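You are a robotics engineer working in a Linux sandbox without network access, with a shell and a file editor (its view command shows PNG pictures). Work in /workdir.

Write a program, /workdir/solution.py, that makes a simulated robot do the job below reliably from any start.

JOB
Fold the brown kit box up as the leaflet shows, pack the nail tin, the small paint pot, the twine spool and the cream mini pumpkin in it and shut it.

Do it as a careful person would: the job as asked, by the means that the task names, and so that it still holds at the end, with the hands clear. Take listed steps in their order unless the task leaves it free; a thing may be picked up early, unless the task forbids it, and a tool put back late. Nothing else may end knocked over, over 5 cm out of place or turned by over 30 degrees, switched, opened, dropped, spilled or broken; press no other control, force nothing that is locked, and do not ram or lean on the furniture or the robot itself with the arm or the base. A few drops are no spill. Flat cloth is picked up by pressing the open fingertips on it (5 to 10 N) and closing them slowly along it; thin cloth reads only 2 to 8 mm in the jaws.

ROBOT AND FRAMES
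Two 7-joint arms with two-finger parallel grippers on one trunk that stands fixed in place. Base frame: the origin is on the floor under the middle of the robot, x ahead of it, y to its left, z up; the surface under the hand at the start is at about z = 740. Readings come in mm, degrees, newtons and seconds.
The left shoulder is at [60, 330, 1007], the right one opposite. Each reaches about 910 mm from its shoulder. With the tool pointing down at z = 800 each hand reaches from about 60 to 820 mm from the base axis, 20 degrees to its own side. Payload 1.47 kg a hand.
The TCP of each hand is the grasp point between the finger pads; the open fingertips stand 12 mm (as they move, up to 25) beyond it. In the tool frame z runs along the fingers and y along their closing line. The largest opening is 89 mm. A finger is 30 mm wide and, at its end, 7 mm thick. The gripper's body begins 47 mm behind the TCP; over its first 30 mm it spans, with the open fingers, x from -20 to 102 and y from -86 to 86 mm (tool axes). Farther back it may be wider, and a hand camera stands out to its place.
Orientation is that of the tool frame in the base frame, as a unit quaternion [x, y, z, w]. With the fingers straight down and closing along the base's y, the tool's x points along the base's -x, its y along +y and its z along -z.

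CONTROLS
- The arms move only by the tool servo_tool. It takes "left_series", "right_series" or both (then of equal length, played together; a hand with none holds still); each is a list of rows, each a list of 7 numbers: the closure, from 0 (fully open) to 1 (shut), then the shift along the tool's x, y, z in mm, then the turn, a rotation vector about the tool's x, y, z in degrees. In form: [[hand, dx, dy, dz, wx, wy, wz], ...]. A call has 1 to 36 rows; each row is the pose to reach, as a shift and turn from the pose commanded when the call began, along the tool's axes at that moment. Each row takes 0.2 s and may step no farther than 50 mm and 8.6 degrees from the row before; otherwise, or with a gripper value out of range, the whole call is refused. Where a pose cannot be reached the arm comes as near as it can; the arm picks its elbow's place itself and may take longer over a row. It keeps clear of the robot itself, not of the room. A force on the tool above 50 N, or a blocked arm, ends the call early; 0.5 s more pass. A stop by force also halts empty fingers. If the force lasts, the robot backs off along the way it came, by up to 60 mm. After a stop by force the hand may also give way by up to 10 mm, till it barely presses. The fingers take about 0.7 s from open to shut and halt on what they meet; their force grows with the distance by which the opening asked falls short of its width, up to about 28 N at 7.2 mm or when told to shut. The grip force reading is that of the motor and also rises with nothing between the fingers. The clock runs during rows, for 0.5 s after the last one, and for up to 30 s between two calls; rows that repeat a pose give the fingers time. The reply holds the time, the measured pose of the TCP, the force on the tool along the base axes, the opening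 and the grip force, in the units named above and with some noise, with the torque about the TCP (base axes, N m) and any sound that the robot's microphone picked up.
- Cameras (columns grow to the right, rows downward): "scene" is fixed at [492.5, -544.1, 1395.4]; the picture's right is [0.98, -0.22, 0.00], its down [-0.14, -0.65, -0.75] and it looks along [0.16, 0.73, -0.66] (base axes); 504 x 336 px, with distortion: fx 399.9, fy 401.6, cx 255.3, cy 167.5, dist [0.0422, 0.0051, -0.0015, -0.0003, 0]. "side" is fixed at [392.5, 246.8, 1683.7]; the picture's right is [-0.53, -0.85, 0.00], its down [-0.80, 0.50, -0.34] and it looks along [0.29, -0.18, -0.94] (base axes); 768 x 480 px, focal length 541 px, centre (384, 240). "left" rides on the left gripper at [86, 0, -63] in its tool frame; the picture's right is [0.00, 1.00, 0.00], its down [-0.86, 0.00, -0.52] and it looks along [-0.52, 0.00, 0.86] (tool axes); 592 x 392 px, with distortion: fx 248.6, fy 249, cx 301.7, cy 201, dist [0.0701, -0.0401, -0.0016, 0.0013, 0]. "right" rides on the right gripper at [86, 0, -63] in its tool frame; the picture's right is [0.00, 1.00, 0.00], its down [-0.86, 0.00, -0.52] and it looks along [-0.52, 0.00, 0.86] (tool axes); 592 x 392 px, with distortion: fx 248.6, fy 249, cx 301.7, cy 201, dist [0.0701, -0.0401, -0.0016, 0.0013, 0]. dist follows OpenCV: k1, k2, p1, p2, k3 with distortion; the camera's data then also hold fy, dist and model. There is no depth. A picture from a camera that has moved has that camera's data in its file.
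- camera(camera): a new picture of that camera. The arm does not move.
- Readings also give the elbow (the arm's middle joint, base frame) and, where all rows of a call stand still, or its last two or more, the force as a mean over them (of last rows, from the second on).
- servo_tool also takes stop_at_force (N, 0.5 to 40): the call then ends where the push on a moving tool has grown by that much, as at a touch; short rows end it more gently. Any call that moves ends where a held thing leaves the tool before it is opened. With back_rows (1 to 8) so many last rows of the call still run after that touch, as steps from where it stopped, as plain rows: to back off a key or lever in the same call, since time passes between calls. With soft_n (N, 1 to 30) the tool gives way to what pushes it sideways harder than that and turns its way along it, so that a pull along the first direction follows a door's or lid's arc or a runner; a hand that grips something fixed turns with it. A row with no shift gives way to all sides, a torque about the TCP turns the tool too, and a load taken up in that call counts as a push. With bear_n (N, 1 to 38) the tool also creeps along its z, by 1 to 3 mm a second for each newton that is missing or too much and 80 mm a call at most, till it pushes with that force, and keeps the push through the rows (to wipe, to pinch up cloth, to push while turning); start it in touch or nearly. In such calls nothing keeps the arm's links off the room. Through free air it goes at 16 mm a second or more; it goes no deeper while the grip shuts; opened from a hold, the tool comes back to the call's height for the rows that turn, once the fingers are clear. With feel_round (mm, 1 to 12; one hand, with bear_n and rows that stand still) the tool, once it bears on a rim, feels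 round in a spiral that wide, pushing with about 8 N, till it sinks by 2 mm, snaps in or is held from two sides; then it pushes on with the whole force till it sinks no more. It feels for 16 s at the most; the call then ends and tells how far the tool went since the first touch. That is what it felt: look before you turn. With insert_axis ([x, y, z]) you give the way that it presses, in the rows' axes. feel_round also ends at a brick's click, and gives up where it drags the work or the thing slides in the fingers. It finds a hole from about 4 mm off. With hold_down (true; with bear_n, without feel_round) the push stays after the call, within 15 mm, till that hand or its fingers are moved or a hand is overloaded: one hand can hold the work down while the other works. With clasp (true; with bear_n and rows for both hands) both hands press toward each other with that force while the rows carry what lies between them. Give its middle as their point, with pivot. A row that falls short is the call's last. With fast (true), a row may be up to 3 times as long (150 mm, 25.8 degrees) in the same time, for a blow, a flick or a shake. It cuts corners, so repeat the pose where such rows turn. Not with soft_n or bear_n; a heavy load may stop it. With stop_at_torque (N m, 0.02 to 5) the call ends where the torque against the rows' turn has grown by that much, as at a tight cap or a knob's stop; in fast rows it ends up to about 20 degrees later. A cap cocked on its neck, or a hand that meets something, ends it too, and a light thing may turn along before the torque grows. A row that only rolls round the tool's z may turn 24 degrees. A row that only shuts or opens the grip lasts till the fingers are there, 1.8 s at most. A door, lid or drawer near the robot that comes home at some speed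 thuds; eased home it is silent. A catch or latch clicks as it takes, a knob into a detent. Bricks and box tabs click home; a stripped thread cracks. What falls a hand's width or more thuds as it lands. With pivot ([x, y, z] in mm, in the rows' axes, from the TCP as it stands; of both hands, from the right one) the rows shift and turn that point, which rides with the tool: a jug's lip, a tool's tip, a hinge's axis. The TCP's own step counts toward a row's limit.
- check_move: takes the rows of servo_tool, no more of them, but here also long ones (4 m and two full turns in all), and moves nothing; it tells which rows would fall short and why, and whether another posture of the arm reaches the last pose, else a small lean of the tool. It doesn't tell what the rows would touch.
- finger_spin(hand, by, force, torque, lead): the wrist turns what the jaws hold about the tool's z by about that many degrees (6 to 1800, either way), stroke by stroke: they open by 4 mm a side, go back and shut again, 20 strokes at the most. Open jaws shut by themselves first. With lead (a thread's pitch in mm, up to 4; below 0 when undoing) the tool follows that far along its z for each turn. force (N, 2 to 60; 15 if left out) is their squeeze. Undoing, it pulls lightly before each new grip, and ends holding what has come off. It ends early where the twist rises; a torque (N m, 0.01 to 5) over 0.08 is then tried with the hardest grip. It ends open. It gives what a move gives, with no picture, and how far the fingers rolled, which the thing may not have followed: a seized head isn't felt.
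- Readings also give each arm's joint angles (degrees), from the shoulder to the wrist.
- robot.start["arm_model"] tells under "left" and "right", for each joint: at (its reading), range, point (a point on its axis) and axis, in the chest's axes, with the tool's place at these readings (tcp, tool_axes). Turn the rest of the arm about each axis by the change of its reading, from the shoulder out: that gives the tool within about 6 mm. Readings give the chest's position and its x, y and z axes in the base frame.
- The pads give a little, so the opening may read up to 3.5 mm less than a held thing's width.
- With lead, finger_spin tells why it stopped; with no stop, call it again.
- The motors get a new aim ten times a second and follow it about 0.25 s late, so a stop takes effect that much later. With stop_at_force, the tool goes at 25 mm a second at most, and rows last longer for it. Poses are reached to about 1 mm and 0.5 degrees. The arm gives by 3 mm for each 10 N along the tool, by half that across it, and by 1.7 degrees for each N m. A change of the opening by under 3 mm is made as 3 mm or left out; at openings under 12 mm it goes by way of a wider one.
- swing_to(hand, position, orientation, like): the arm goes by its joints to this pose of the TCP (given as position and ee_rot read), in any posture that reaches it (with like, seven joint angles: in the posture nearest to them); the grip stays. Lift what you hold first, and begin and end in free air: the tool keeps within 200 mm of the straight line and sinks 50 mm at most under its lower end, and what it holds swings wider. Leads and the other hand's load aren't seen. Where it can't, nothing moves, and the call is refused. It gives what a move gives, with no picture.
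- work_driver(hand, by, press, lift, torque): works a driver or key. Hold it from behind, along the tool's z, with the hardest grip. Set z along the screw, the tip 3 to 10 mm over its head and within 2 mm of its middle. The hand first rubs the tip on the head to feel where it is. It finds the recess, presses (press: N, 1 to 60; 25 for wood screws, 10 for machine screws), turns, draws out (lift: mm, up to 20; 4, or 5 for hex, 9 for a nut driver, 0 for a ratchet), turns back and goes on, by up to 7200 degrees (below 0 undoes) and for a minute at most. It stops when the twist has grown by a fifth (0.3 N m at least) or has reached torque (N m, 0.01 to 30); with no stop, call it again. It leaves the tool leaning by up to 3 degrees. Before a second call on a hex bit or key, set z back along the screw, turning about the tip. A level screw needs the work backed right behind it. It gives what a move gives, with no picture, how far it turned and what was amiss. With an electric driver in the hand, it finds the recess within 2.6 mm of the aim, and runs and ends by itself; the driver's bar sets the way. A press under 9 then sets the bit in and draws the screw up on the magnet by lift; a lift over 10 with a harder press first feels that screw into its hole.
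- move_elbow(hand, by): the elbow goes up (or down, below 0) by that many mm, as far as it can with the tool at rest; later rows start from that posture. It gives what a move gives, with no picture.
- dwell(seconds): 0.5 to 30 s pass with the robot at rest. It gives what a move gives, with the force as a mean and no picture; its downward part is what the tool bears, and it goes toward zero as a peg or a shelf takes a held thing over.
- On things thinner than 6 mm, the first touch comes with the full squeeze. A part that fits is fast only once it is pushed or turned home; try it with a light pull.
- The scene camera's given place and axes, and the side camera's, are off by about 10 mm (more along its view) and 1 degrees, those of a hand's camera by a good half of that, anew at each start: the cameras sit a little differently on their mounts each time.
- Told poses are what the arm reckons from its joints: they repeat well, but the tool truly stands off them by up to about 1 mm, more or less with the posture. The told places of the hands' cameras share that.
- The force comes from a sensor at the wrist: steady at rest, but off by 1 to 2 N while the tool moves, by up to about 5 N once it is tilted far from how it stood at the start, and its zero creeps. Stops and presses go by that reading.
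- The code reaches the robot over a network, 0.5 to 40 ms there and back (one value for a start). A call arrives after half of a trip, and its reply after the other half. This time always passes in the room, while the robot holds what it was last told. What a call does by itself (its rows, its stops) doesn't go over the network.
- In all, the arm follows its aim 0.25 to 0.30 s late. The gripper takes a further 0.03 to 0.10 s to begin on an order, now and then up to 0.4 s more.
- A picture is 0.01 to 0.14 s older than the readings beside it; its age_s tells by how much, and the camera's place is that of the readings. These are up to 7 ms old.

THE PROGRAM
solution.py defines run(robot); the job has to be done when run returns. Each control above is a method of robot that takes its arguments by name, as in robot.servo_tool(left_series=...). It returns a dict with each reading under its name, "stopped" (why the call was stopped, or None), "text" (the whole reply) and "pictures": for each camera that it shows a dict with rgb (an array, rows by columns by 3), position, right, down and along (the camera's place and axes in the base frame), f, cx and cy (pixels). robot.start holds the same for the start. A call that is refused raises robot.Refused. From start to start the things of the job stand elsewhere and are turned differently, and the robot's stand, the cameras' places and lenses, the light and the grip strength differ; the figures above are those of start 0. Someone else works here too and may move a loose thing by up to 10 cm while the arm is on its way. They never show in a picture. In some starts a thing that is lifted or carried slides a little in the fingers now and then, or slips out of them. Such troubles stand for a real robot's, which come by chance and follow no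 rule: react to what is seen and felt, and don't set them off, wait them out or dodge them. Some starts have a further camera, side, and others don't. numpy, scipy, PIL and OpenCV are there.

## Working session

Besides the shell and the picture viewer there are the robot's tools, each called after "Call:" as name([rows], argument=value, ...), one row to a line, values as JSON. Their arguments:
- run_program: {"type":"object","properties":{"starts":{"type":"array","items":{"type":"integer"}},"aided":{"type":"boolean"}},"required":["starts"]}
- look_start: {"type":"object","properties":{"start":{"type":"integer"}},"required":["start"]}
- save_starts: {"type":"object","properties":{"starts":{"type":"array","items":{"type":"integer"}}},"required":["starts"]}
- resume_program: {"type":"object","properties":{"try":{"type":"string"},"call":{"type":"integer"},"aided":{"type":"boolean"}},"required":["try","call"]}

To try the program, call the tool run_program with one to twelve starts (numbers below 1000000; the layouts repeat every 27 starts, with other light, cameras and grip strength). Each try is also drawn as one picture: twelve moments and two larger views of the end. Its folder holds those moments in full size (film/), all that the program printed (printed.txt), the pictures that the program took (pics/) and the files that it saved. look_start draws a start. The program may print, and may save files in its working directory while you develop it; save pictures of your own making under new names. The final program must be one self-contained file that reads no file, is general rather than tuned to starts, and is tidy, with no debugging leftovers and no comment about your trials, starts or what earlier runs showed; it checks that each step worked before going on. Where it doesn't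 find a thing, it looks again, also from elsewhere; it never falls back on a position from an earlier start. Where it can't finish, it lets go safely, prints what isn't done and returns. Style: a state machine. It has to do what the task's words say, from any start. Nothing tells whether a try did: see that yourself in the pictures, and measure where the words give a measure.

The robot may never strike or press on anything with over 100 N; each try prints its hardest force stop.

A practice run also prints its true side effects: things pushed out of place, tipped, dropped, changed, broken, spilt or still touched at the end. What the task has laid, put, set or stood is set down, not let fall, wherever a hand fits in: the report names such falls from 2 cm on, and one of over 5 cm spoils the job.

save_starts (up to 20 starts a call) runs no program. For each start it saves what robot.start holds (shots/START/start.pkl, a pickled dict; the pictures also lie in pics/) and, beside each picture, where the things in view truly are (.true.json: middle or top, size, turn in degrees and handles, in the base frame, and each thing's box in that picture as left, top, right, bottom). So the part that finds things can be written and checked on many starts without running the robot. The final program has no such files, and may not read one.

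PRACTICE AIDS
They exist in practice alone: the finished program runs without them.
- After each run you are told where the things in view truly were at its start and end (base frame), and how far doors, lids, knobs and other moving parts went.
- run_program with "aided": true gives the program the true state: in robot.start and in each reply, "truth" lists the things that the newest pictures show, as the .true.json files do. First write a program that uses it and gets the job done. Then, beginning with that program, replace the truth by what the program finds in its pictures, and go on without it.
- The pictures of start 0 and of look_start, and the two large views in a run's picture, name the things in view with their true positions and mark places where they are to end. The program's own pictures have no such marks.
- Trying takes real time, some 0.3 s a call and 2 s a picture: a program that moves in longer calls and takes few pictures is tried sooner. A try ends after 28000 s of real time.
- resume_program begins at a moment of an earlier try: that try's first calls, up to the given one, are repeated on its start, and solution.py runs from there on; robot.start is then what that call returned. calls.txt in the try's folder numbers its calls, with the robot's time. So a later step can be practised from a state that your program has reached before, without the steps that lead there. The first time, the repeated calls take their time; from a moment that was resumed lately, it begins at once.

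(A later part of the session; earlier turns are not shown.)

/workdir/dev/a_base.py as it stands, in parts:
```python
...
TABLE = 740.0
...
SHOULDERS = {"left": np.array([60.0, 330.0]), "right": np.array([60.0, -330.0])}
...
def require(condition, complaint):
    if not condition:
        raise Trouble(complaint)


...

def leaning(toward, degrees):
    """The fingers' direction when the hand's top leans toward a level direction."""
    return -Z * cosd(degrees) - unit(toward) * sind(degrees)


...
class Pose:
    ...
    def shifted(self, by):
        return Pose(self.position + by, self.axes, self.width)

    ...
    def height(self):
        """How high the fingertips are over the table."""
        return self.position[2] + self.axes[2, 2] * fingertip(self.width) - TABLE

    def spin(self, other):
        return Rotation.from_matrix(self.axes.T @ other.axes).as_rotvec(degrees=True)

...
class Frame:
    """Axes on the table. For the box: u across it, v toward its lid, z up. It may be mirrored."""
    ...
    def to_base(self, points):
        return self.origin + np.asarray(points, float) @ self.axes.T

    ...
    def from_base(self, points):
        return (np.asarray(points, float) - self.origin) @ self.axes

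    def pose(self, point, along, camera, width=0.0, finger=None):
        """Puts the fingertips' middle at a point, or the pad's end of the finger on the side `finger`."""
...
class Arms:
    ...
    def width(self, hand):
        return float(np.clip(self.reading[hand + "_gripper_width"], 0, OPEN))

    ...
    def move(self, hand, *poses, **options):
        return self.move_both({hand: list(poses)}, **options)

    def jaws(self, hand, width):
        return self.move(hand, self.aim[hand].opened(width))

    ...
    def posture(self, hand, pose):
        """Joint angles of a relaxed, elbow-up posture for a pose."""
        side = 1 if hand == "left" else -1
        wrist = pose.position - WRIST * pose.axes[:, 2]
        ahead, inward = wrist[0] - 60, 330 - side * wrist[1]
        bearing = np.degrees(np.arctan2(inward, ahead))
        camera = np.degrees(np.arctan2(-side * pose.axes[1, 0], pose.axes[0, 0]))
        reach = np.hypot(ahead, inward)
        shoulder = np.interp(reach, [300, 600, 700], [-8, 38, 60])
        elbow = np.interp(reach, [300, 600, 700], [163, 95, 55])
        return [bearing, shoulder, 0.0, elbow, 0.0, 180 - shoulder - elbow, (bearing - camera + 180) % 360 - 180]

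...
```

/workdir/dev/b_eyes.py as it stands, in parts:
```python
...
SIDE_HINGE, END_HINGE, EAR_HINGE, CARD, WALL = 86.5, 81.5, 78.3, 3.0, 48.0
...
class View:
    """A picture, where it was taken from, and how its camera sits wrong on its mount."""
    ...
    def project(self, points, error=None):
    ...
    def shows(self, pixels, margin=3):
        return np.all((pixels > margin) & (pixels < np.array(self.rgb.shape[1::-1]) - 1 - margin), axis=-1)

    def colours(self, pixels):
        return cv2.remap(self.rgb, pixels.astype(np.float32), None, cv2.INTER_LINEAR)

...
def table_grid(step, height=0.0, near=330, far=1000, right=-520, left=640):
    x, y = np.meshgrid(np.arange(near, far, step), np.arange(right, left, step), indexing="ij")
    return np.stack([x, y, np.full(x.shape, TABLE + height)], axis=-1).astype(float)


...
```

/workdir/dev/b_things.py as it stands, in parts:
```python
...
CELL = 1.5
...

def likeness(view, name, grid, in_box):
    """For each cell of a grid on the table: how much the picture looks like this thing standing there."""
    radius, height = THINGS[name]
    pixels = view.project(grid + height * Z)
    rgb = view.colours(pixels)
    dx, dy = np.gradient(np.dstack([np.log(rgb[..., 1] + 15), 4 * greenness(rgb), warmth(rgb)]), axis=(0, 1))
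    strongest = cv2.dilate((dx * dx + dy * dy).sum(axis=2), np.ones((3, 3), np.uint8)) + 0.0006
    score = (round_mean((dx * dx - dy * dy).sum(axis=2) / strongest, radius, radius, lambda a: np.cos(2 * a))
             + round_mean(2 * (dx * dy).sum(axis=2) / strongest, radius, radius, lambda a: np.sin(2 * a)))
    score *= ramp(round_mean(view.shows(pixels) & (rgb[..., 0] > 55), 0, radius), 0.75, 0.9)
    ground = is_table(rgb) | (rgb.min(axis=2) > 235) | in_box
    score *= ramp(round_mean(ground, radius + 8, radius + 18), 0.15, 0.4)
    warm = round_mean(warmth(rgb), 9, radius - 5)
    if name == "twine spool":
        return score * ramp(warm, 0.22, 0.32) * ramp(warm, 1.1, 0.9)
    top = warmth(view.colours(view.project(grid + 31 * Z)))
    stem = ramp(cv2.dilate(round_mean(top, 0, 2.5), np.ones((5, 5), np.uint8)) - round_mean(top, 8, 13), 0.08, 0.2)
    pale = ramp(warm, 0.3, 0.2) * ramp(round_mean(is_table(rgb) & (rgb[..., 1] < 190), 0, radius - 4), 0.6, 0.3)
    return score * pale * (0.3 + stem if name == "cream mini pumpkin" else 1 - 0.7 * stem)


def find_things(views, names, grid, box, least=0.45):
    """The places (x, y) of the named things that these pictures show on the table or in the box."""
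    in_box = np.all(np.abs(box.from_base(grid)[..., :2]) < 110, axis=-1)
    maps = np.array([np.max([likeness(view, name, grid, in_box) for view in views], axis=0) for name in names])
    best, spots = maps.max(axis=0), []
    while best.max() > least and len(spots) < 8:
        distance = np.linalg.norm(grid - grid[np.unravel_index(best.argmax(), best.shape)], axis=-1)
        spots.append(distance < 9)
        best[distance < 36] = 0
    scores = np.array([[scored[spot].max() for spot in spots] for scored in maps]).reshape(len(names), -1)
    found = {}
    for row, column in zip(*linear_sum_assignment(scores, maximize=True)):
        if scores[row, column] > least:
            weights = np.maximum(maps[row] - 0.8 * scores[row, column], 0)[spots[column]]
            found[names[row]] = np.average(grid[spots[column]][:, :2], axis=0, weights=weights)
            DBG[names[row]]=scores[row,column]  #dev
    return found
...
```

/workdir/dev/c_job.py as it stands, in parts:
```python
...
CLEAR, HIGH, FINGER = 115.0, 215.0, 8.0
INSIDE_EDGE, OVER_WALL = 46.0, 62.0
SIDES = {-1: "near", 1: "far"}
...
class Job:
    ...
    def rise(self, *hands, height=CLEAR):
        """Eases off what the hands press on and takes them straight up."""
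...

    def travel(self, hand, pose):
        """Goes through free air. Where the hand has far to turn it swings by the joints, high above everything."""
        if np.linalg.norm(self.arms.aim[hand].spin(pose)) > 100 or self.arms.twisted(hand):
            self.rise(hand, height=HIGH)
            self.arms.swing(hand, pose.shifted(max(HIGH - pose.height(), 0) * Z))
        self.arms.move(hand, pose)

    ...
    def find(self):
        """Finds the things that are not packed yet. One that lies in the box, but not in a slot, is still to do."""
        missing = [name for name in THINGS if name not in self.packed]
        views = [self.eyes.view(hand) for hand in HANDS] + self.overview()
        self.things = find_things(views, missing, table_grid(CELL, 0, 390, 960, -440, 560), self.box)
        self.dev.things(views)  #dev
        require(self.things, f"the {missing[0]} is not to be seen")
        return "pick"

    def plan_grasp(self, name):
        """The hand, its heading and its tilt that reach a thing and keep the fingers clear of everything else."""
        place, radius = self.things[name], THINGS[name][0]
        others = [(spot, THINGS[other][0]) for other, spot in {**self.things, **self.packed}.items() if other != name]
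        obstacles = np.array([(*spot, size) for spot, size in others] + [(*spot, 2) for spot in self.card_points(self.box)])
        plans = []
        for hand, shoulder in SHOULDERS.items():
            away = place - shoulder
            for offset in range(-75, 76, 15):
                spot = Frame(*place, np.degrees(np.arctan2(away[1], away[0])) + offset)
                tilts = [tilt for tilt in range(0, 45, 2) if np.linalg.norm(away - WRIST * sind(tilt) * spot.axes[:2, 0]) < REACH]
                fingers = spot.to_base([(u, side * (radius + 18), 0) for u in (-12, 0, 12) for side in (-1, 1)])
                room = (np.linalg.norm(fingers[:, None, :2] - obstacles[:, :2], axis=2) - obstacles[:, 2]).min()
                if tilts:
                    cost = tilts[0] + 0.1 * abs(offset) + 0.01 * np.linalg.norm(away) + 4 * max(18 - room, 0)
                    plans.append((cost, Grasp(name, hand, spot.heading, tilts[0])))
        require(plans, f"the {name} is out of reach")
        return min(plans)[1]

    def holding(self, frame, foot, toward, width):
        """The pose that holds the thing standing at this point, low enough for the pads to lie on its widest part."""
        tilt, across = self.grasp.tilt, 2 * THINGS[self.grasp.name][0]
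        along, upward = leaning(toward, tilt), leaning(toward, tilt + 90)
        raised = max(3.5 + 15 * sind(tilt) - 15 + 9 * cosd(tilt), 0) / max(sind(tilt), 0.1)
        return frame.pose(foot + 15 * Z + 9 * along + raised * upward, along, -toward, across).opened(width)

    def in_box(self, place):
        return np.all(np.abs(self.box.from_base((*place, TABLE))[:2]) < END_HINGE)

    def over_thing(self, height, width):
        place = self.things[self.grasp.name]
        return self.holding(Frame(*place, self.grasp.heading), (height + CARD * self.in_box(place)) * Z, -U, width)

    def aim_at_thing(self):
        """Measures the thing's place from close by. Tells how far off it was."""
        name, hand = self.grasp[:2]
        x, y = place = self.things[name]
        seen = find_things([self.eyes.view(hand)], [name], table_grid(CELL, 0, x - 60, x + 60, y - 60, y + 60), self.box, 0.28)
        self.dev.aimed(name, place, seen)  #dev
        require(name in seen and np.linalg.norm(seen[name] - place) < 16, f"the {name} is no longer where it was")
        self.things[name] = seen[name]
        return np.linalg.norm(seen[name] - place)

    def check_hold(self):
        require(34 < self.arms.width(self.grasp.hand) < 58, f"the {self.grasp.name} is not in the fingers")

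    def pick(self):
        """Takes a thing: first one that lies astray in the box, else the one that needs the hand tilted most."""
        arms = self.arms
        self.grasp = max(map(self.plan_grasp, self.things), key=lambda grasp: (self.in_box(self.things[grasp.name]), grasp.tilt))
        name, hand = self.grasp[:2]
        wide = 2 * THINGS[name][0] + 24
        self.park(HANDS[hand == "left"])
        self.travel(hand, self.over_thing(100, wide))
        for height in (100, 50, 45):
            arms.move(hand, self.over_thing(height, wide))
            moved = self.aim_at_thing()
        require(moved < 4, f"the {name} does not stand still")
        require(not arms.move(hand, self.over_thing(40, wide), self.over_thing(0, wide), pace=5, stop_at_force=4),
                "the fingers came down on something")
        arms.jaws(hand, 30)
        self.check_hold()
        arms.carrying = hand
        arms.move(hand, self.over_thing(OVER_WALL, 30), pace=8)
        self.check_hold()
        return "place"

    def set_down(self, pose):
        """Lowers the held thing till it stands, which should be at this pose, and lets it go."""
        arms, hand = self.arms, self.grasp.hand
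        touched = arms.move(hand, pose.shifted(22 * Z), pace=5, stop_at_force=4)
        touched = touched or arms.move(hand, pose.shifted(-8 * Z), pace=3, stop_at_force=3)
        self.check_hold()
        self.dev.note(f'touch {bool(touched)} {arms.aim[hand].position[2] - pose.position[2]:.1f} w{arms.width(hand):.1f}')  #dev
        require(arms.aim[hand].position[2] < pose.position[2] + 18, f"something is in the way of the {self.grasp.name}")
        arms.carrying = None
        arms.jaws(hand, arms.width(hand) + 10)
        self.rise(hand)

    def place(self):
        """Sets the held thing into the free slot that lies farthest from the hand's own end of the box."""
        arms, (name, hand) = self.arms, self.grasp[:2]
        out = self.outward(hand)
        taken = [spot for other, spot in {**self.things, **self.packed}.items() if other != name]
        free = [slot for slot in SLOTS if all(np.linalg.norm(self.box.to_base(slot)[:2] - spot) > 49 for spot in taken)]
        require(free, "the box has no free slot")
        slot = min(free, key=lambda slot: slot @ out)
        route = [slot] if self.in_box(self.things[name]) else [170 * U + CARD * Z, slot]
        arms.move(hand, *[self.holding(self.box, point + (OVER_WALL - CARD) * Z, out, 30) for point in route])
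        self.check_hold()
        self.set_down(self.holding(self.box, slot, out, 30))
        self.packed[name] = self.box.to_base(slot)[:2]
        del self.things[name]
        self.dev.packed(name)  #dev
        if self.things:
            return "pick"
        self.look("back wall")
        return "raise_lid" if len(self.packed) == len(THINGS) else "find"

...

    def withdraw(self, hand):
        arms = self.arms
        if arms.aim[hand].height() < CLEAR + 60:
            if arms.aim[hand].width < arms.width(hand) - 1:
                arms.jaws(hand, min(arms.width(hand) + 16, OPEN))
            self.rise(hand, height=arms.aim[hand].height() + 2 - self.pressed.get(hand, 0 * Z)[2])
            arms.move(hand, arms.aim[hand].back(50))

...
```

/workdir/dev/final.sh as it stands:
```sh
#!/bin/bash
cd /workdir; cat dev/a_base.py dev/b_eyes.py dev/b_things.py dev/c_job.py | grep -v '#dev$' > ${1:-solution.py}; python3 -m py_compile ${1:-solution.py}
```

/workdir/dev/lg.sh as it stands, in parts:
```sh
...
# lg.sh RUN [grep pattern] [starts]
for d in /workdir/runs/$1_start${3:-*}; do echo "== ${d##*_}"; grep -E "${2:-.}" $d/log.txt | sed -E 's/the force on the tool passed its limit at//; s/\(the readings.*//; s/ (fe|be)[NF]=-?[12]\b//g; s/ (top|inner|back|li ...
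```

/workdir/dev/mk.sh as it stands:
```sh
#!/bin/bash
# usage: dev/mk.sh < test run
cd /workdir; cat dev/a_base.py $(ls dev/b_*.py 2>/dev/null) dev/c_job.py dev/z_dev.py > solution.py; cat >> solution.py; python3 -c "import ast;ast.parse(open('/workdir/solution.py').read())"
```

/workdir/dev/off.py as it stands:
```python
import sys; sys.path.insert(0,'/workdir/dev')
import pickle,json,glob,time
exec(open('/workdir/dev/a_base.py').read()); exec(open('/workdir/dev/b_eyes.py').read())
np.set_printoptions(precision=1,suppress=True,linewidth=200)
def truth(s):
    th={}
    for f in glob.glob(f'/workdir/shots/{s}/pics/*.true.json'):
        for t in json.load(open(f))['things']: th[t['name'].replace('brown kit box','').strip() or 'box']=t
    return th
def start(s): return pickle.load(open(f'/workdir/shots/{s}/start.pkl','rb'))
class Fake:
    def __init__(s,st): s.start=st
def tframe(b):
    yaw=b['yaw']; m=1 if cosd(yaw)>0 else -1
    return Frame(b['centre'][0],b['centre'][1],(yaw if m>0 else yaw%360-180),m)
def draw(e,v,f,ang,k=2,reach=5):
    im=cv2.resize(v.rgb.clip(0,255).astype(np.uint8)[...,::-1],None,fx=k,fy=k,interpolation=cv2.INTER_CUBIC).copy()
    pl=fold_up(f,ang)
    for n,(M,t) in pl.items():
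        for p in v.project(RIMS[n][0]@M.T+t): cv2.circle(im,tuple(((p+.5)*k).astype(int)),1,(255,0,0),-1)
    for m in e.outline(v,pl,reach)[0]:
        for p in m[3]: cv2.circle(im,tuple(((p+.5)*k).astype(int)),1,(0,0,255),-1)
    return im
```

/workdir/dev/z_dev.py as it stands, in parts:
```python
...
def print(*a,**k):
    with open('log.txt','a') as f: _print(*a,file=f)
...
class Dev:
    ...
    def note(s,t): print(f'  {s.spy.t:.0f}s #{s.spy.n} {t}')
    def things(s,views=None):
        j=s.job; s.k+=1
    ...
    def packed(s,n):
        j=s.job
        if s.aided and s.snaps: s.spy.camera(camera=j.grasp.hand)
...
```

```bash
cd /workdir; for s in 25 18 11 48 40 12 22 19 7; do echo "== $s"; grep -vE "look[0-9]|survey|touch True|The box is" runs/061_start$s/log.txt | sed -E 's/; the commanded pose.*//; s/Grasp\(name=//; s/heading=np.float64\(([-0-9]*)[^)]*\)/\1/' | cut -c1-150 | tail -n +2; done; grep -h "touch" runs/061*/log.txt | awk '{print $4,$5}' | tr '\n' ';'
```

```text
== 25
  60s #42 things l tin[776. 427.]:0.63 e4.0 t pot[769. 175.]:0.67 e1.8 spool[803. -50.]:0.70 e1.3 mpkin[784.  38.]:0.82 e1.2
  90s #59 packed 'twine spool', hand='right', 20, tilt=26) off [-0.4 -2.4] z[743.0, 777.0] t0
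  123s #78 packed 'cream mini pumpkin', hand='left', -21, tilt=22) off [ 0.5 -1.4] z[743.0, 780.0] t0
  129s #84 aim small paint pot was [769.7 175.4] seen [787.1 128.6] 0.41 true [787.0, 129.0, 758.0]
Trouble in pick: the small paint pot is no longer where it was
  142s #99 things l tin[776. 427.]:0.61 e4.0 t pot[788. 128.]:0.77 e1.1
  170s #116 packed 'small paint pot', hand='left', -15, tilt=16) off [ 0.5 -1.3] z[743.0, 778.0] t0
!! 192 place:1204 stopped in row 6 (left hand): the held thing left the tool
Trouble in place: stopped in row 6 (left hand): the held thing left the tool
  205s #146 things 
Trouble in find: the nail tin is not to be seen
  213s #158 things 
Trouble in find: the nail tin is not to be seen
  223s #170 things 
Trouble in find: the nail tin is not to be seen
  231s #182 things 
Trouble in find: the nail tin is not to be seen
  240s #194 things 
Trouble in find: the nail tin is not to be seen
  249s #206 things 
Trouble in find: the nail tin is not to be seen
Not done: packing, shutting the box. Not in the box: nail tin.
== 18
  57s #40 things l tin[816. 203.]:0.75 e1.6 t pot[811. 122.]:0.66 e0.7 spool[846.  44.]:0.70 e0.3 mpkin[ 793. -106.]:0.84 e1.2
  89s #57 packed 'twine spool', hand='left', -19, tilt=38) off [-0.4  1. ] z[743.0, 777.0] t0
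!! 107 place:1204 stopped in row 13 (left hand): the held thing left the tool
Trouble in place: stopped in row 13 (left hand): the held thing left the tool
  121s #85 things l tin[816. 203.]:0.76 e1.6 mpkin[ 793. -105.]:0.85 e0.4
  152s #102 packed 'cream mini pumpkin', hand='right', 17, tilt=20) off [0.1 1.8] z[743.0, 780.0] t0
  184s #121 packed 'nail tin', hand='left', -9, tilt=18) off [-0.4 -0.6] z[743.0, 769.0] t0
  192s #133 things t pot[500.  82.]:0.64 e197.7
  199s #137 aim small paint pot was [499.7  81.8] seen [499.7  77.6] 0.34 true [697.0, 94.0, 760.0]
  200s #139 aim small paint pot was [499.7  77.6] seen [497.4  79.8] 0.42 true [697.0, 94.0, 760.0]
  201s #141 aim small paint pot was [497.4  79.8] seen [497.4  80. ] 0.36 true [697.0, 94.0, 760.0]
  216s #150 packed 'small paint pot', hand='left', -74, tilt=0) off [128.1  -3.3] z[731.0, 788.0] t87
== 11
  42s #28 things l tin[861. 123.]:0.80 e2.7 t pot[817. -28.]:0.72 e1.5 spool[ 837. -104.]:0.73 e1.1 mpkin[ 805. -195.]:0.93 e2.6
  74s #45 packed 'nail tin', hand='left', -14, tilt=34) off [ 0.5 -1.6] z[743.0, 769.0] t0
  105s #64 packed 'small paint pot', hand='right', 21, tilt=32) off [-0.6  1.4] z[743.0, 778.0] t0
  130s #81 packed 'twine spool', hand='right', 16, tilt=30) off [0.4 0.3] z[743.0, 777.0] t0
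!! 148 place:1204 right hand out of reach, approached as far as the arm can: row 22 (row 22: the arm is stretched; short by 13.0 mm and 4.0 degrees)
Trouble in place: a pose is out of reach
  170s #112 things mpkin[ 805. -197.]:0.89 e1.8
!! 189 place:1204 right hand out of reach, approached as far as the arm can: row 23 (row 23: the arm is stretched; short by 13.0 mm and 3.0 degrees)
Trouble in place: a pose is out of reach
  211s #143 things mpkin[ 806. -199.]:0.91 e2.3
!! 231 place:1204 right hand out of reach, approached as far as the arm can: row 23 (row 23: the arm is stretched; short by 13.0 mm and 3.0 degrees)
Trouble in place: a pose is out of reach
  254s #174 things mpkin[ 806. -199.]:0.85 e2.3
!! 274 place:1204 right hand out of reach, approached as far as the arm can: row 23 (row 23: the arm is stretched; short by 13.0 mm and 3.0 degrees)
Trouble in place: a pose is out of reach
  296s #205 things mpkin[ 806. -199.]:0.90 e1.5
!! 314 place:1204 right hand out of reach, approached as far as the arm can: row 23 (row 23: the arm is stretched; short by 13.0 mm and 3.0 degrees)
Trouble in place: a pose is out of reach
  338s #236 things mpkin[ 806. -201.]:0.86 e2.2
!! 358 place:1204 right hand out of reach, approached as far as the arm can: row 23 (row 23: the arm is stretched; short by 13.0 mm and 3.0 degrees)
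Trouble in place: a pose is out of reach
Not done: packing, shutting the box. Not in the box: cream mini pumpkin.
== 48
  42s #28 things l tin[867. 193.]:0.81 e0.8 t pot[793. 215.]:0.66 e0.4 spool[758. 141.]:0.73 e0.3 mpkin[819.   1.]:0.75 e0.8
!! 60 place:1204 stopped in row 7 (left hand): the held thing left the tool
Trouble in place: stopped in row 7 (left hand): the held thing left the tool
  73s #55 things l tin[867. 194.]:0.79 e0.9 t pot[793. 216.]:0.63 e0.6 spool[758. 142.]:0.73 e0.7 mpkin[761.  -9.]:0.81 e1.1
  108s #73 packed 'nail tin', hand='left', -9, tilt=32) off [0.2 1.4] z[743.0, 769.0] t0
  137s #92 packed 'cream mini pumpkin', hand='right', 24, tilt=20) off [ 0.3 -1.6] z[743.0, 780.0] t0
!! 154 pick:1179 stopped in row 8 (left hand): the held thing left the tool
Trouble in pick: stopped in row 8 (left hand): the held thing left the tool
  167s #120 things t pot[812. 214.]:0.60 e0.8 spool[758. 141.]:0.75 e0.4
  196s #137 packed 'small paint pot', hand='left', -8, tilt=18) off [0.7 0. ] z[743.0, 778.0] t0
!! 211 place:1204 left hand out of reach, approached as far as the arm can: row 14 (row 14: the arm is stretched; short by 6.0 mm and 2.0 degrees)
!! 219 rise:678 left hand out of reach, approached as far as the arm can: row 5 (row 5: joint 3 at its end (1 is at the shoulder); short by 23.0 mm an
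Trouble in place: a pose is out of reach
!! 223 rise:678 left hand out of reach, approached as far as the arm can: row 2 (row 2: the arm is stretched; short by 6.0 mm and 0.0 degrees)
  232s #168 things spool[713. -25.]:0.77 e0.5
  259s #185 packed 'twine spool', hand='right', 10, tilt=8) off [ 0.8 -0.1] z[743.0, 777.0] t0
== 40
  40s #27 things l tin[757. 170.]:0.75 e1.9 t pot[806.  68.]:0.71 e3.2 spool[798.  -6.]:0.72 e1.5 mpkin[ 827. -104.]:0.81 e2.1
  70s #44 packed 'small paint pot', hand='left', -49, tilt=30) off [-0.5  0.2] z[743.0, 778.0] t0
Trouble in place: something is in the way of the twine spool
  117s #77 things l tin[756. 170.]:0.74 e1.3 spool[800.  -7.]:0.70 e1.6 mpkin[ 826. -104.]:0.77 e1.3
  145s #94 packed 'twine spool', hand='right', 23, tilt=30) off [-0.5  0.5] z[743.0, 777.0] t0
  171s #111 packed 'cream mini pumpkin', hand='right', 16, tilt=28) off [0.5 1.8] z[743.0, 780.0] t0
  199s #130 packed 'nail tin', hand='left', -12, tilt=6) off [-1.1 -4.2] z[743.0, 769.0] t0
== 12
  40s #26 things l tin[836.  30.]:0.76 e1.8 t pot[760. 180.]:0.67 e1.2 spool[ 830. -188.]:0.68 e1.6 mpkin[ 736. -250.]:0.94 e2.0
!! 58 place:1204 stopped in row 4 (left hand): the held thing left the tool
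Trouble in place: stopped in row 4 (left hand): the held thing left the tool
  71s #53 things l tin[842.  19.]:0.73 e1.8 t pot[761. 180.]:0.65 e0.7 spool[ 831. -187.]:0.65 e0.2 mpkin[ 737. -250.]:0.96 e1.0
  101s #70 packed 'nail tin', hand='left', -21, tilt=38) off [-1.   0.4] z[743.0, 769.0] t0
  132s #89 packed 'twine spool', hand='right', 10, tilt=24) off [1.  0.4] z[743.0, 777.0] t0
  141s #97 aim small paint pot was [760.5 180.3] seen None 0.48 true [824.0, 175.0, 758.0]
Trouble in pick: the small paint pot is no longer where it was
  155s #112 things t pot[824. 174.]:0.62 e1.5 mpkin[ 737. -250.]:0.96 e1.2
  183s #129 packed 'small paint pot', hand='left', -11, tilt=22) off [-0.2  0.2] z[743.0, 778.0] t0
  212s #147 packed 'cream mini pumpkin', hand='right', 6, tilt=0) off [0.8 1.2] z[743.0, 780.0] t0
== 22
  54s #42 things l tin[857. 276.]:0.68 e2.4 t pot[880. 129.]:0.56 e0.9 spool[ 808. -138.]:0.74 e1.0 mpkin[812. -35.]:0.79 e0.8
  86s #59 packed 'small paint pot', hand='left', -13, tilt=40) off [ 1.4 -1. ] z[743.0, 778.0] t0
!! 110 place:1204 stopped in row 26 (right hand): the held thing left the tool
Trouble in place: stopped in row 26 (right hand): the held thing left the tool
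  123s #89 things l tin[857. 277.]:0.68 e2.2 spool[ 808. -138.]:0.73 e0.8 mpkin[554.  65.]:0.94 e4.1
  131s #95 aim cream mini pumpkin was [554.8  65.9] seen [553.5  64.4] 0.55 true [557.0, 68.0, 761.0]
  147s #106 packed 'cream mini pumpkin', hand='right', 38, tilt=0) off [-0.1 -4.8] z[743.0, 780.0] t0
  179s #124 packed 'nail tin', hand='left', -3, tilt=28) off [-0.5  0.4] z[743.0, 769.0] t0
  210s #143 packed 'twine spool', hand='right', 14, tilt=20) off [ 0.  -0.6] z[743.0, 777.0] t0
== 19
  58s #42 things l tin[729. 176.]:0.80 e0.6 t pot[839. -61.]:0.67 e0.4 spool[ 745. -298.]:0.64 e1.4 mpkin[ 700. -218.]:0.90 e1.5
  69s #48 aim small paint pot was [840.6 -61.3] seen [845.1 -37.3] 0.57 true [846.0, -14.0, 758.0]
Trouble in pick: the small paint pot is no longer where it was
  80s #63 things l tin[730. 176.]:0.80 e0.4 t pot[846. -10.]:0.64 e0.6 spool[ 745. -298.]:0.63 e0.9 mpkin[ 699. -218.]:0.95 e1.2
  113s #80 packed 'small paint pot', hand='right', 22, tilt=42) off [ 0.2 -0.6] z[743.0, 778.0] t0
  122s #88 aim nail tin was [729.6 175.8] seen [730.3 175.2] 0.36 true [730.0, 176.0, 753.0]
  142s #99 packed 'nail tin', hand='left', -12, tilt=0) off [-0.9  0.4] z[743.0, 769.0] t0
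  175s #119 packed 'twine spool', hand='right', 2, tilt=0) off [-0.8  1.1] z[743.0, 777.0] t0
  202s #136 packed 'cream mini pumpkin', hand='right', 9, tilt=0) off [ 1.1 -0.9] z[743.0, 780.0] t0
== 7
  41s #27 things l tin[827.  56.]:0.74 e2.3 t pot[743.  17.]:0.69 e1.5 spool[ 793. -305.]:0.66 e2.1 mpkin[ 788. -135.]:0.90 e3.2
  73s #44 packed 'nail tin', hand='left', -19, tilt=32) off [ 1.  -0.3] z[743.0, 769.0] t0
  78s #50 aim small paint pot was [742.6  18.6] seen [772.4  -7.4] 0.64 true [780.0, -13.0, 758.0]
Trouble in pick: the small paint pot is no longer where it was
  89s #65 things t pot[791. -24.]:0.68 e1.7 spool[ 793. -304.]:0.65 e1.9 mpkin[ 789. -135.]:0.87 e3.0
  120s #82 packed 'small paint pot', hand='right', 22, tilt=26) off [-0.7 -0.1] z[743.0, 778.0] t0
  146s #99 packed 'cream mini pumpkin', hand='right', 14, tilt=16) off [0.3 0.3] z[743.0, 780.0] t0
  176s #117 packed 'twine spool', hand='right', 1, tilt=12) off [-0.  -0.7] z[743.0, 777.0] t0
True 2.7;True -2.8;True -1.2;True 0.6;True -0.2;True -0.0;True 0.5;True -0.2;True 1.0;True 0.5;True -0.7;True 1.8;True 2.2;True 2.2;True -0.3;True 0.8;True -0.2;True -0.8;True 1.4;True 1.6;True -0.3;True 1.4;True -0.0;True 0.4;True -0.4;True -0.4;True 0.7;True 2.1;True -0.9;True -2.0;True -0.2;True -0.9;True -1.5;True -0.2;True -0.2;True 0.5;True -0.2;True 0.4;True -0.1;True 2.3;True -1.7;True 29.0;True 29.4;True -0.2;True 0.8;True 15.1;True 0.1;True 0.1;True 2.3;True -3.9;True 0.0;True 1.6;True 0.4;True -0.5;True 1.6;
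```

```bash
cd /workdir; cat > /tmp/b.py <<'EOF'
exec(open('/workdir/dev/off.py').read())
ims=[]
for s,n,ks in ((25,'nail tin',(2,3,4,5)),(18,'small paint pot',(1,2))):
  fs=sorted(glob.glob(f'runs/061_start{s}/find*.pkl'))
  for k in ks:
    D=pickle.load(open(fs[k],'rb')); t=D['th'][n]; print(s,t)
    for c,p in D['pics']:
        v=View(c,p,D['errors'][c],D['balance'][c]); x,y=t['centre'][:2]
        g=table_grid(.6,20,x-70,x+70,y-70,y+70); px=v.project(g)
        if v.shows(px).mean()>.7 and v.colours(px)[100:130,100:130].mean()>50: ims.append(cv2.resize(v.colours(px).clip(0,255).astype(np.uint8)[::-1,::-1,::-1],(220,220)))
ims=ims[:21]; ims+=[ims[0]*0]*(-len(ims)%7)
cv2.imwrite('pics/a.png',np.vstack([np.hstack(ims[i:i+7]) for i in range(0,len(ims),7)]))
EOF
python3 /tmp/b.py; grep -E "set_down|place|put_back" runs/061_start40/moves.txt | sed -n 5,12p | cut -c1-200;  grep -E "set_down|place|put_back|rise" runs/061_start48/moves.txt | tail -16 | head -10| cut -c1-200
```

```text
25 {'name': 'nail tin', 'centre': [626.0, 54.0, 765.0], 'size': [50.0, 50.0, 26.0], 'yaw': 91.0, 'tilt': 100, 'foot_top_z': [730.0, 800.0], 'seen': 205.2}
25 {'name': 'nail tin', 'centre': [626.0, 54.0, 765.0], 'size': [50.0, 50.0, 26.0], 'yaw': 91.0, 'tilt': 100, 'foot_top_z': [730.0, 800.0], 'seen': 213.4}
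25 {'name': 'nail tin', 'centre': [626.0, 54.0, 765.0], 'size': [50.0, 50.0, 26.0], 'yaw': 91.0, 'tilt': 100, 'foot_top_z': [730.0, 800.0], 'seen': 222.8}
25 {'name': 'nail tin', 'centre': [626.0, 54.0, 765.0], 'size': [50.0, 50.0, 26.0], 'yaw': 91.0, 'tilt': 100, 'foot_top_z': [730.0, 800.0], 'seen': 231.4}
18 {'name': 'small paint pot', 'centre': [697.0, 94.0, 760.0], 'size': [40.0, 40.0, 35.0], 'yaw': -131.0, 'tilt': 87, 'foot_top_z': [731.0, 788.0], 'seen': 120.8}
18 {'name': 'small paint pot', 'centre': [697.0, 94.0, 760.0], 'size': [40.0, 40.0, 35.0], 'yaw': -131.0, 'tilt': 87, 'foot_top_z': [731.0, 788.0], 'seen': 192.0}
58 place:1204 servo 94.8 |F [ -60.3 -261.2  214.3] F[-0.2 -0.2  0.1] w88.9 q[-137   25  141  136  -17   65   14] |L [-37.5 -32.2  71.2] F[ 0.   0.3 -0.5] w44.1 q[-10  35  54 123 -10  17 -47]
59 set_down:1186 servo 97.0 |F [ -60.3 -261.3  214.3] F[-0.1 -0.1 -0.1] w88.9 q[-137   25  141  136  -17   65   14] |L [-38.5 -33.4  42.9] F[ 0.1 -0.   0.5] w44.1 q[ -6  38  49 123 -12  14 -46]
60 put_back:1311 servo 103.3 |F [ -60.3 -261.3  214.3] F[ 0.1 -0.2  0. ] w88.9 q[-137   25  141  136  -17   65   14] |L [319.6  69.3  71.8] F[-0.  -0.2 -0.3] w44.1 q[20 60  6 59 -8 31  4]
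61 set_down:1186 servo 105.7 |F [ -60.3 -261.3  214.3] F[-0.2 -0.1  0.1] w88.9 q[-137   25  141  136  -17   65   14] |L [319.9  69.7  40.3] F[0.  0.4 0.1] w44.1 q[20 63  6 59 -8 28  4]
89 place:1204 servo 138.3 |F [ -60.4 -260.6  214.4] F[-0.1 -0.3 -0.1] w88.9 q[-124   30  131  135  -24   68   21] |L [-36.8 -33.2  71.9] F[ 0.2  0.3 -0.6] w44.1 q[-13  37  56 122 -18  18 -41]
90 set_down:1186 servo 140.5 |F [ -60.4 -260.6  214.4] F[-0.2 -0.2  0. ] w88.9 q[-124   30  131  135  -24   68   21] |L [-37.2 -33.7  35.6] F[ 0.   0.  -0.5] w44.1 q[ -8  41  50 122 -20  14 -40]
91 set_down:1187 servo 142.8 |F [ -60.4 -260.6  214.4] F[-0.1 -0.2  0. ] w88.9 q[-124   30  131  135  -24   68   21] |L [-37.1 -33.6  13.7] F[0.  0.2 0.3] w44.1 q[ -6  43  47 122 -22  11 -40]
92 set_down:1192 servo 143.7 |F [ -60.4 -260.6  214.4] F[-0.2  0.   0. ] w88.9 q[-124   30  131  135  -24   68   21] |L [-37.2 -32.9  15. ] F[-0.  -0.3  0. ] w53.8 q[ -6  43  47 122 -22  11 -40]
133 set_down:1186 servo 190.7 |F [-112.4 -268.   215.1] F[0.3 0.3 0. ] w88.9 q[-28 -21  25 136  10  64  -8] |L [ 37.3 -30.3  32.8] F[-0.2 -0.3  0. ] w39.4 q[-119  -48  146   88   53   51  -85]
134 set_down:1187 servo 193.0 |F [-112.4 -268.   215.1] F[0.3 0.2 0. ] w88.9 q[-28 -21  25 136  10  64  -8] |L [ 37.6 -30.1  13.3] F[-0.  -0.1  0.6] w39.4 q[-119  -50  146   87   54   50  -87]
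135 set_down:1192 servo 193.9 |F [-112.4 -268.   215.1] F[ 0.2  0.3 -0.1] w88.9 q[-28 -21  25 136  10  64  -8] |L [ 37.6 -29.6  14.4] F[-0.3 -0.1  0.2] w49.5 q[-119  -50  146   87   54   50  -87]
136 rise:678 servo 195.5 |F [-112.4 -268.   215.1] F[0.3 0.2 0.1] w88.9 q[-28 -21  25 136  10  64  -8] |L [ 37.4 -29.2 115.3] F[-0.1  0.3  0.4] w49.5 q[-116  -42  139   86   49   59  -81]
149 place:1204 servo 211.4 |F [-112.4 -268.   215.1] F[ 0.2  0.3 -0.1] w88.9 q[-28 -21  25 136  10  64  -8] |L [177.7  29.3  66.9] F[-0.4  0.3 -0.3] w44.1 q[-147  -78  138   20   48   82  -58]
150 set_down:1186 servo 213.5 |F [-112.4 -268.   215.1] F[0.3 0.1 0. ] w88.9 q[-28 -21  25 136  10  64  -8] |L [177.7  29.3  30.6] F[-0.1  0.   0.2] w44.1 q[-143  -76  142   32   45   75  -62]
151 set_down:1187 servo 216.3 |F [-112.4 -268.   215.1] F[ 0.3  0.3 -0.2] w88.9 q[-28 -21  25 136  10  64  -8] |L [177.7  29.6   5.1] F[-0.5  0.2  0.8] w44.1 q[-143  -78  142   32   46   73  -62]
152 set_down:1192 servo 217.2 |F [-112.4 -268.   215.1] F[0.2 0.1 0. ] w88.9 q[-28 -21  25 136  10  64  -8] |L [177.6  29.8   6.4] F[-0.1 -0.2  0.2] w53.8 q[-143  -78  142   32   46   73  -62]
153 rise:678 servo 219.2 |F [-112.4 -268.   215.1] F[ 0.3  0.1 -0.1] w88.9 q[-28 -21  25 136  10  64  -8] |L [176.   30.   91.7] F[-0.4  0.  -0.1] w53.8 q[-147  -74  145   23   40   82  -58]
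154 rise:678 servo 220.4 |F [-112.4 -268.   215.1] F[0.3 0.3 0. ] w88.9 q[-28 -21  25 136  10  64  -8] |L [175.6  30.5  94.2] F[-0.2 -0.4  0.2] w53.8 q[-146  -73  146   25   40   82  -58]
```

View /workdir/pics/a.png

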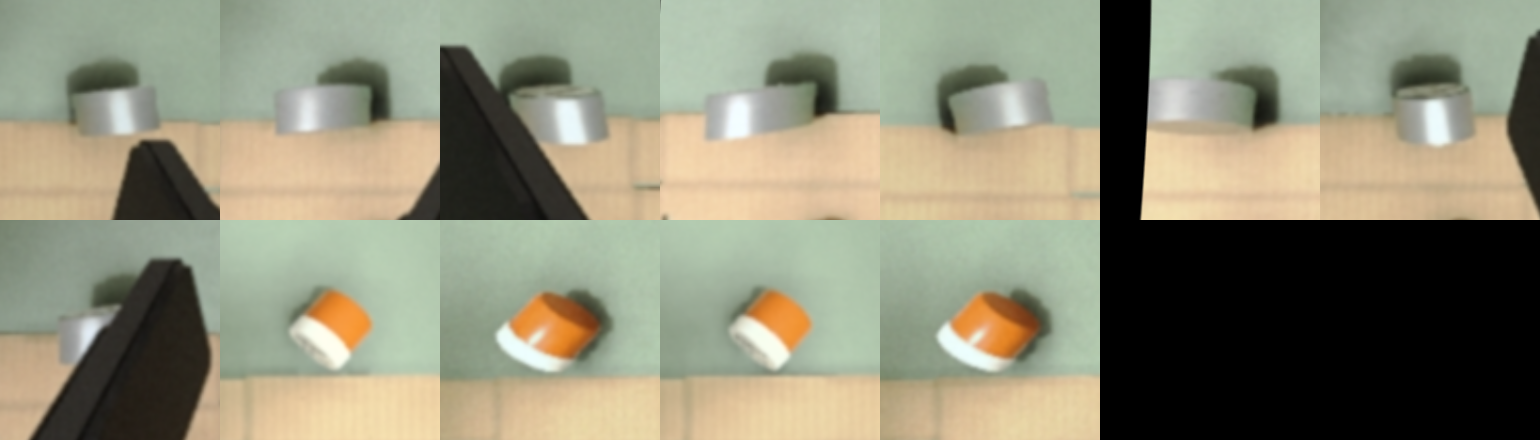

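```bash
cd /workdir; cat > dev/ed.py <<'EOF'
class Ed:
    def __init__(s,p): s.p='/workdir/dev/'+p; s.s=open(s.p).read()
    def rep(s,a,b):
        assert s.s.count(a)>=1,a
        s.s=s.s.replace(a,b,1); return s
    def block(s,a,b,new):
        i=s.s.index(a); j=s.s.index(b,i) if b else len(s.s)
        s.s=s.s[:i]+new+s.s[j:]; return s
    def save(s): open(s.p,'w').write(s.s)
EOF
python3 - <<'EOF'
exec(open('/workdir/dev/ed.py').read())
e=Ed('b_things.py')
e.rep('def find_things(views, names, grid, box, least=0.45):','def find_things(views, names, grid, box, taken=(), least=0.45):')
e.rep('''    best, spots = maps.max(axis=0), []
''','''    maps *= apart(grid, taken)
    best, spots = maps.max(axis=0), []
''')
e.rep('''def likeness(''','''def apart(grid, places):
    """The cells that lie clear of things standing at these places."""
    return np.all([np.linalg.norm(grid[..., :2] - place, axis=-1) > 32 for place in places], axis=0)


def likeness(''')
e.save()
e=Ed('c_job.py')
e.rep('INSIDE_EDGE, OVER_WALL = 46.0, 62.0','INSIDE_EDGE, CARRY = 46.0, 82.0')
e.s=e.s.replace('OVER_WALL','CARRY')
e.rep('def travel(self, hand, pose):','def travel(self, hand, pose, swing=False):')
e.rep('if np.linalg.norm(self.arms.aim[hand].spin(pose)) > 100 or','if swing or np.linalg.norm(self.arms.aim[hand].spin(pose)) > 100 or')
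e.rep('table_grid(CELL, 0, 390, 960, -440, 560), self.box)','table_grid(CELL, 0, 390, 960, -440, 560), self.box, self.packed.values())')
e.rep('self.box, 0.28)','self.box, least=0.28)')
e.rep('self.travel(hand, self.over_thing(100, wide))','self.travel(hand, self.over_thing(100, wide), swing=True)')
e.rep('arms.move(hand, self.over_thing(CARRY, 30), pace=8)','arms.move(hand, self.over_thing(CARRY, 30), pace=10)')
e.block('    def set_down(self, pose):','    def place(self):','''    def set_down(self, pose, early):
        """Lowers the held thing till it stands, at this pose or at most `early` mm above it, and lets it go."""
        arms, hand = self.arms, self.grasp.hand
        touched = arms.move(hand, pose.shifted(15 * Z), pace=5, stop_at_force=4)
        touched = touched or arms.move(hand, pose.shifted(-8 * Z), pace=3, stop_at_force=3)
        self.check_hold()
        self.dev.note(f'touch {bool(touched)} {arms.aim[hand].position[2] - pose.position[2]:.1f} w{arms.width(hand):.1f}')  #dev
        require(arms.aim[hand].position[2] < pose.position[2] + early, f"the {self.grasp.name} touches too early")
        arms.carrying = None
        arms.jaws(hand, arms.width(hand) + 10)
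        self.rise(hand)

    def beside_box(self):
        """Where the carried thing passes the lid's wing on its way in, the hand leaning toward its shoulder."""
        along_box = self.box.from_base((*self.things[self.grasp.name], TABLE))[1]
        place = self.box.to_base((140, np.clip(along_box, -100, 60), 0))[:2]
        return self.holding(Frame(*place, bearing_of(place - SHOULDERS[self.grasp.hand])), CARRY * Z, -U, 30)

''')
e.block('''        route = [slot] if''','''        self.packed[name]''','''        goal = self.holding(self.box, slot, out, 30)
        arms.move(hand, *[self.beside_box()] * (not self.in_box(self.things[name])), goal.shifted((CARRY - CARD) * Z))
        self.check_hold()
        self.set_down(goal, 18)
''')
e.rep('np.degrees(np.arctan2(away[1], away[0])) + offset','bearing_of(away) + offset')
e.block('''        above = self.over_thing(CARRY, 30)''','    def withdraw','''        lifted = arms.aim[hand].shifted((self.over_thing(CARRY, 30).height() - arms.aim[hand].height()) * Z)
        arms.move(hand, lifted, *[self.beside_box()] * (not self.in_box(self.things[self.grasp.name])), self.over_thing(CARRY, 30))
        self.set_down(self.over_thing(0, 30), CARRY)

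''')
e.rep("return np.all(np.abs(self.box.from_base((*place, TABLE))[:2]) < END_HINGE)","return bool(np.all(np.abs(self.box.from_base((*place, TABLE))[:2]) < END_HINGE))")
e.save()
e=Ed('a_base.py')
e.rep('''def leaning(''','''def bearing_of(vector):
    return np.degrees(np.arctan2(vector[1], vector[0]))


def leaning(''')
e.rep("bearing = np.degrees(np.arctan2(inward, ahead))","bearing = bearing_of((ahead, inward))")
e.rep("camera = np.degrees(np.arctan2(-side * pose.axes[1, 0], pose.axes[0, 0]))","camera = bearing_of((pose.axes[0, 0], -side * pose.axes[1, 0]))")
e.save()
EOF
dev/mk.sh <<'EOF'
EOF
```

```text
(no output)
```

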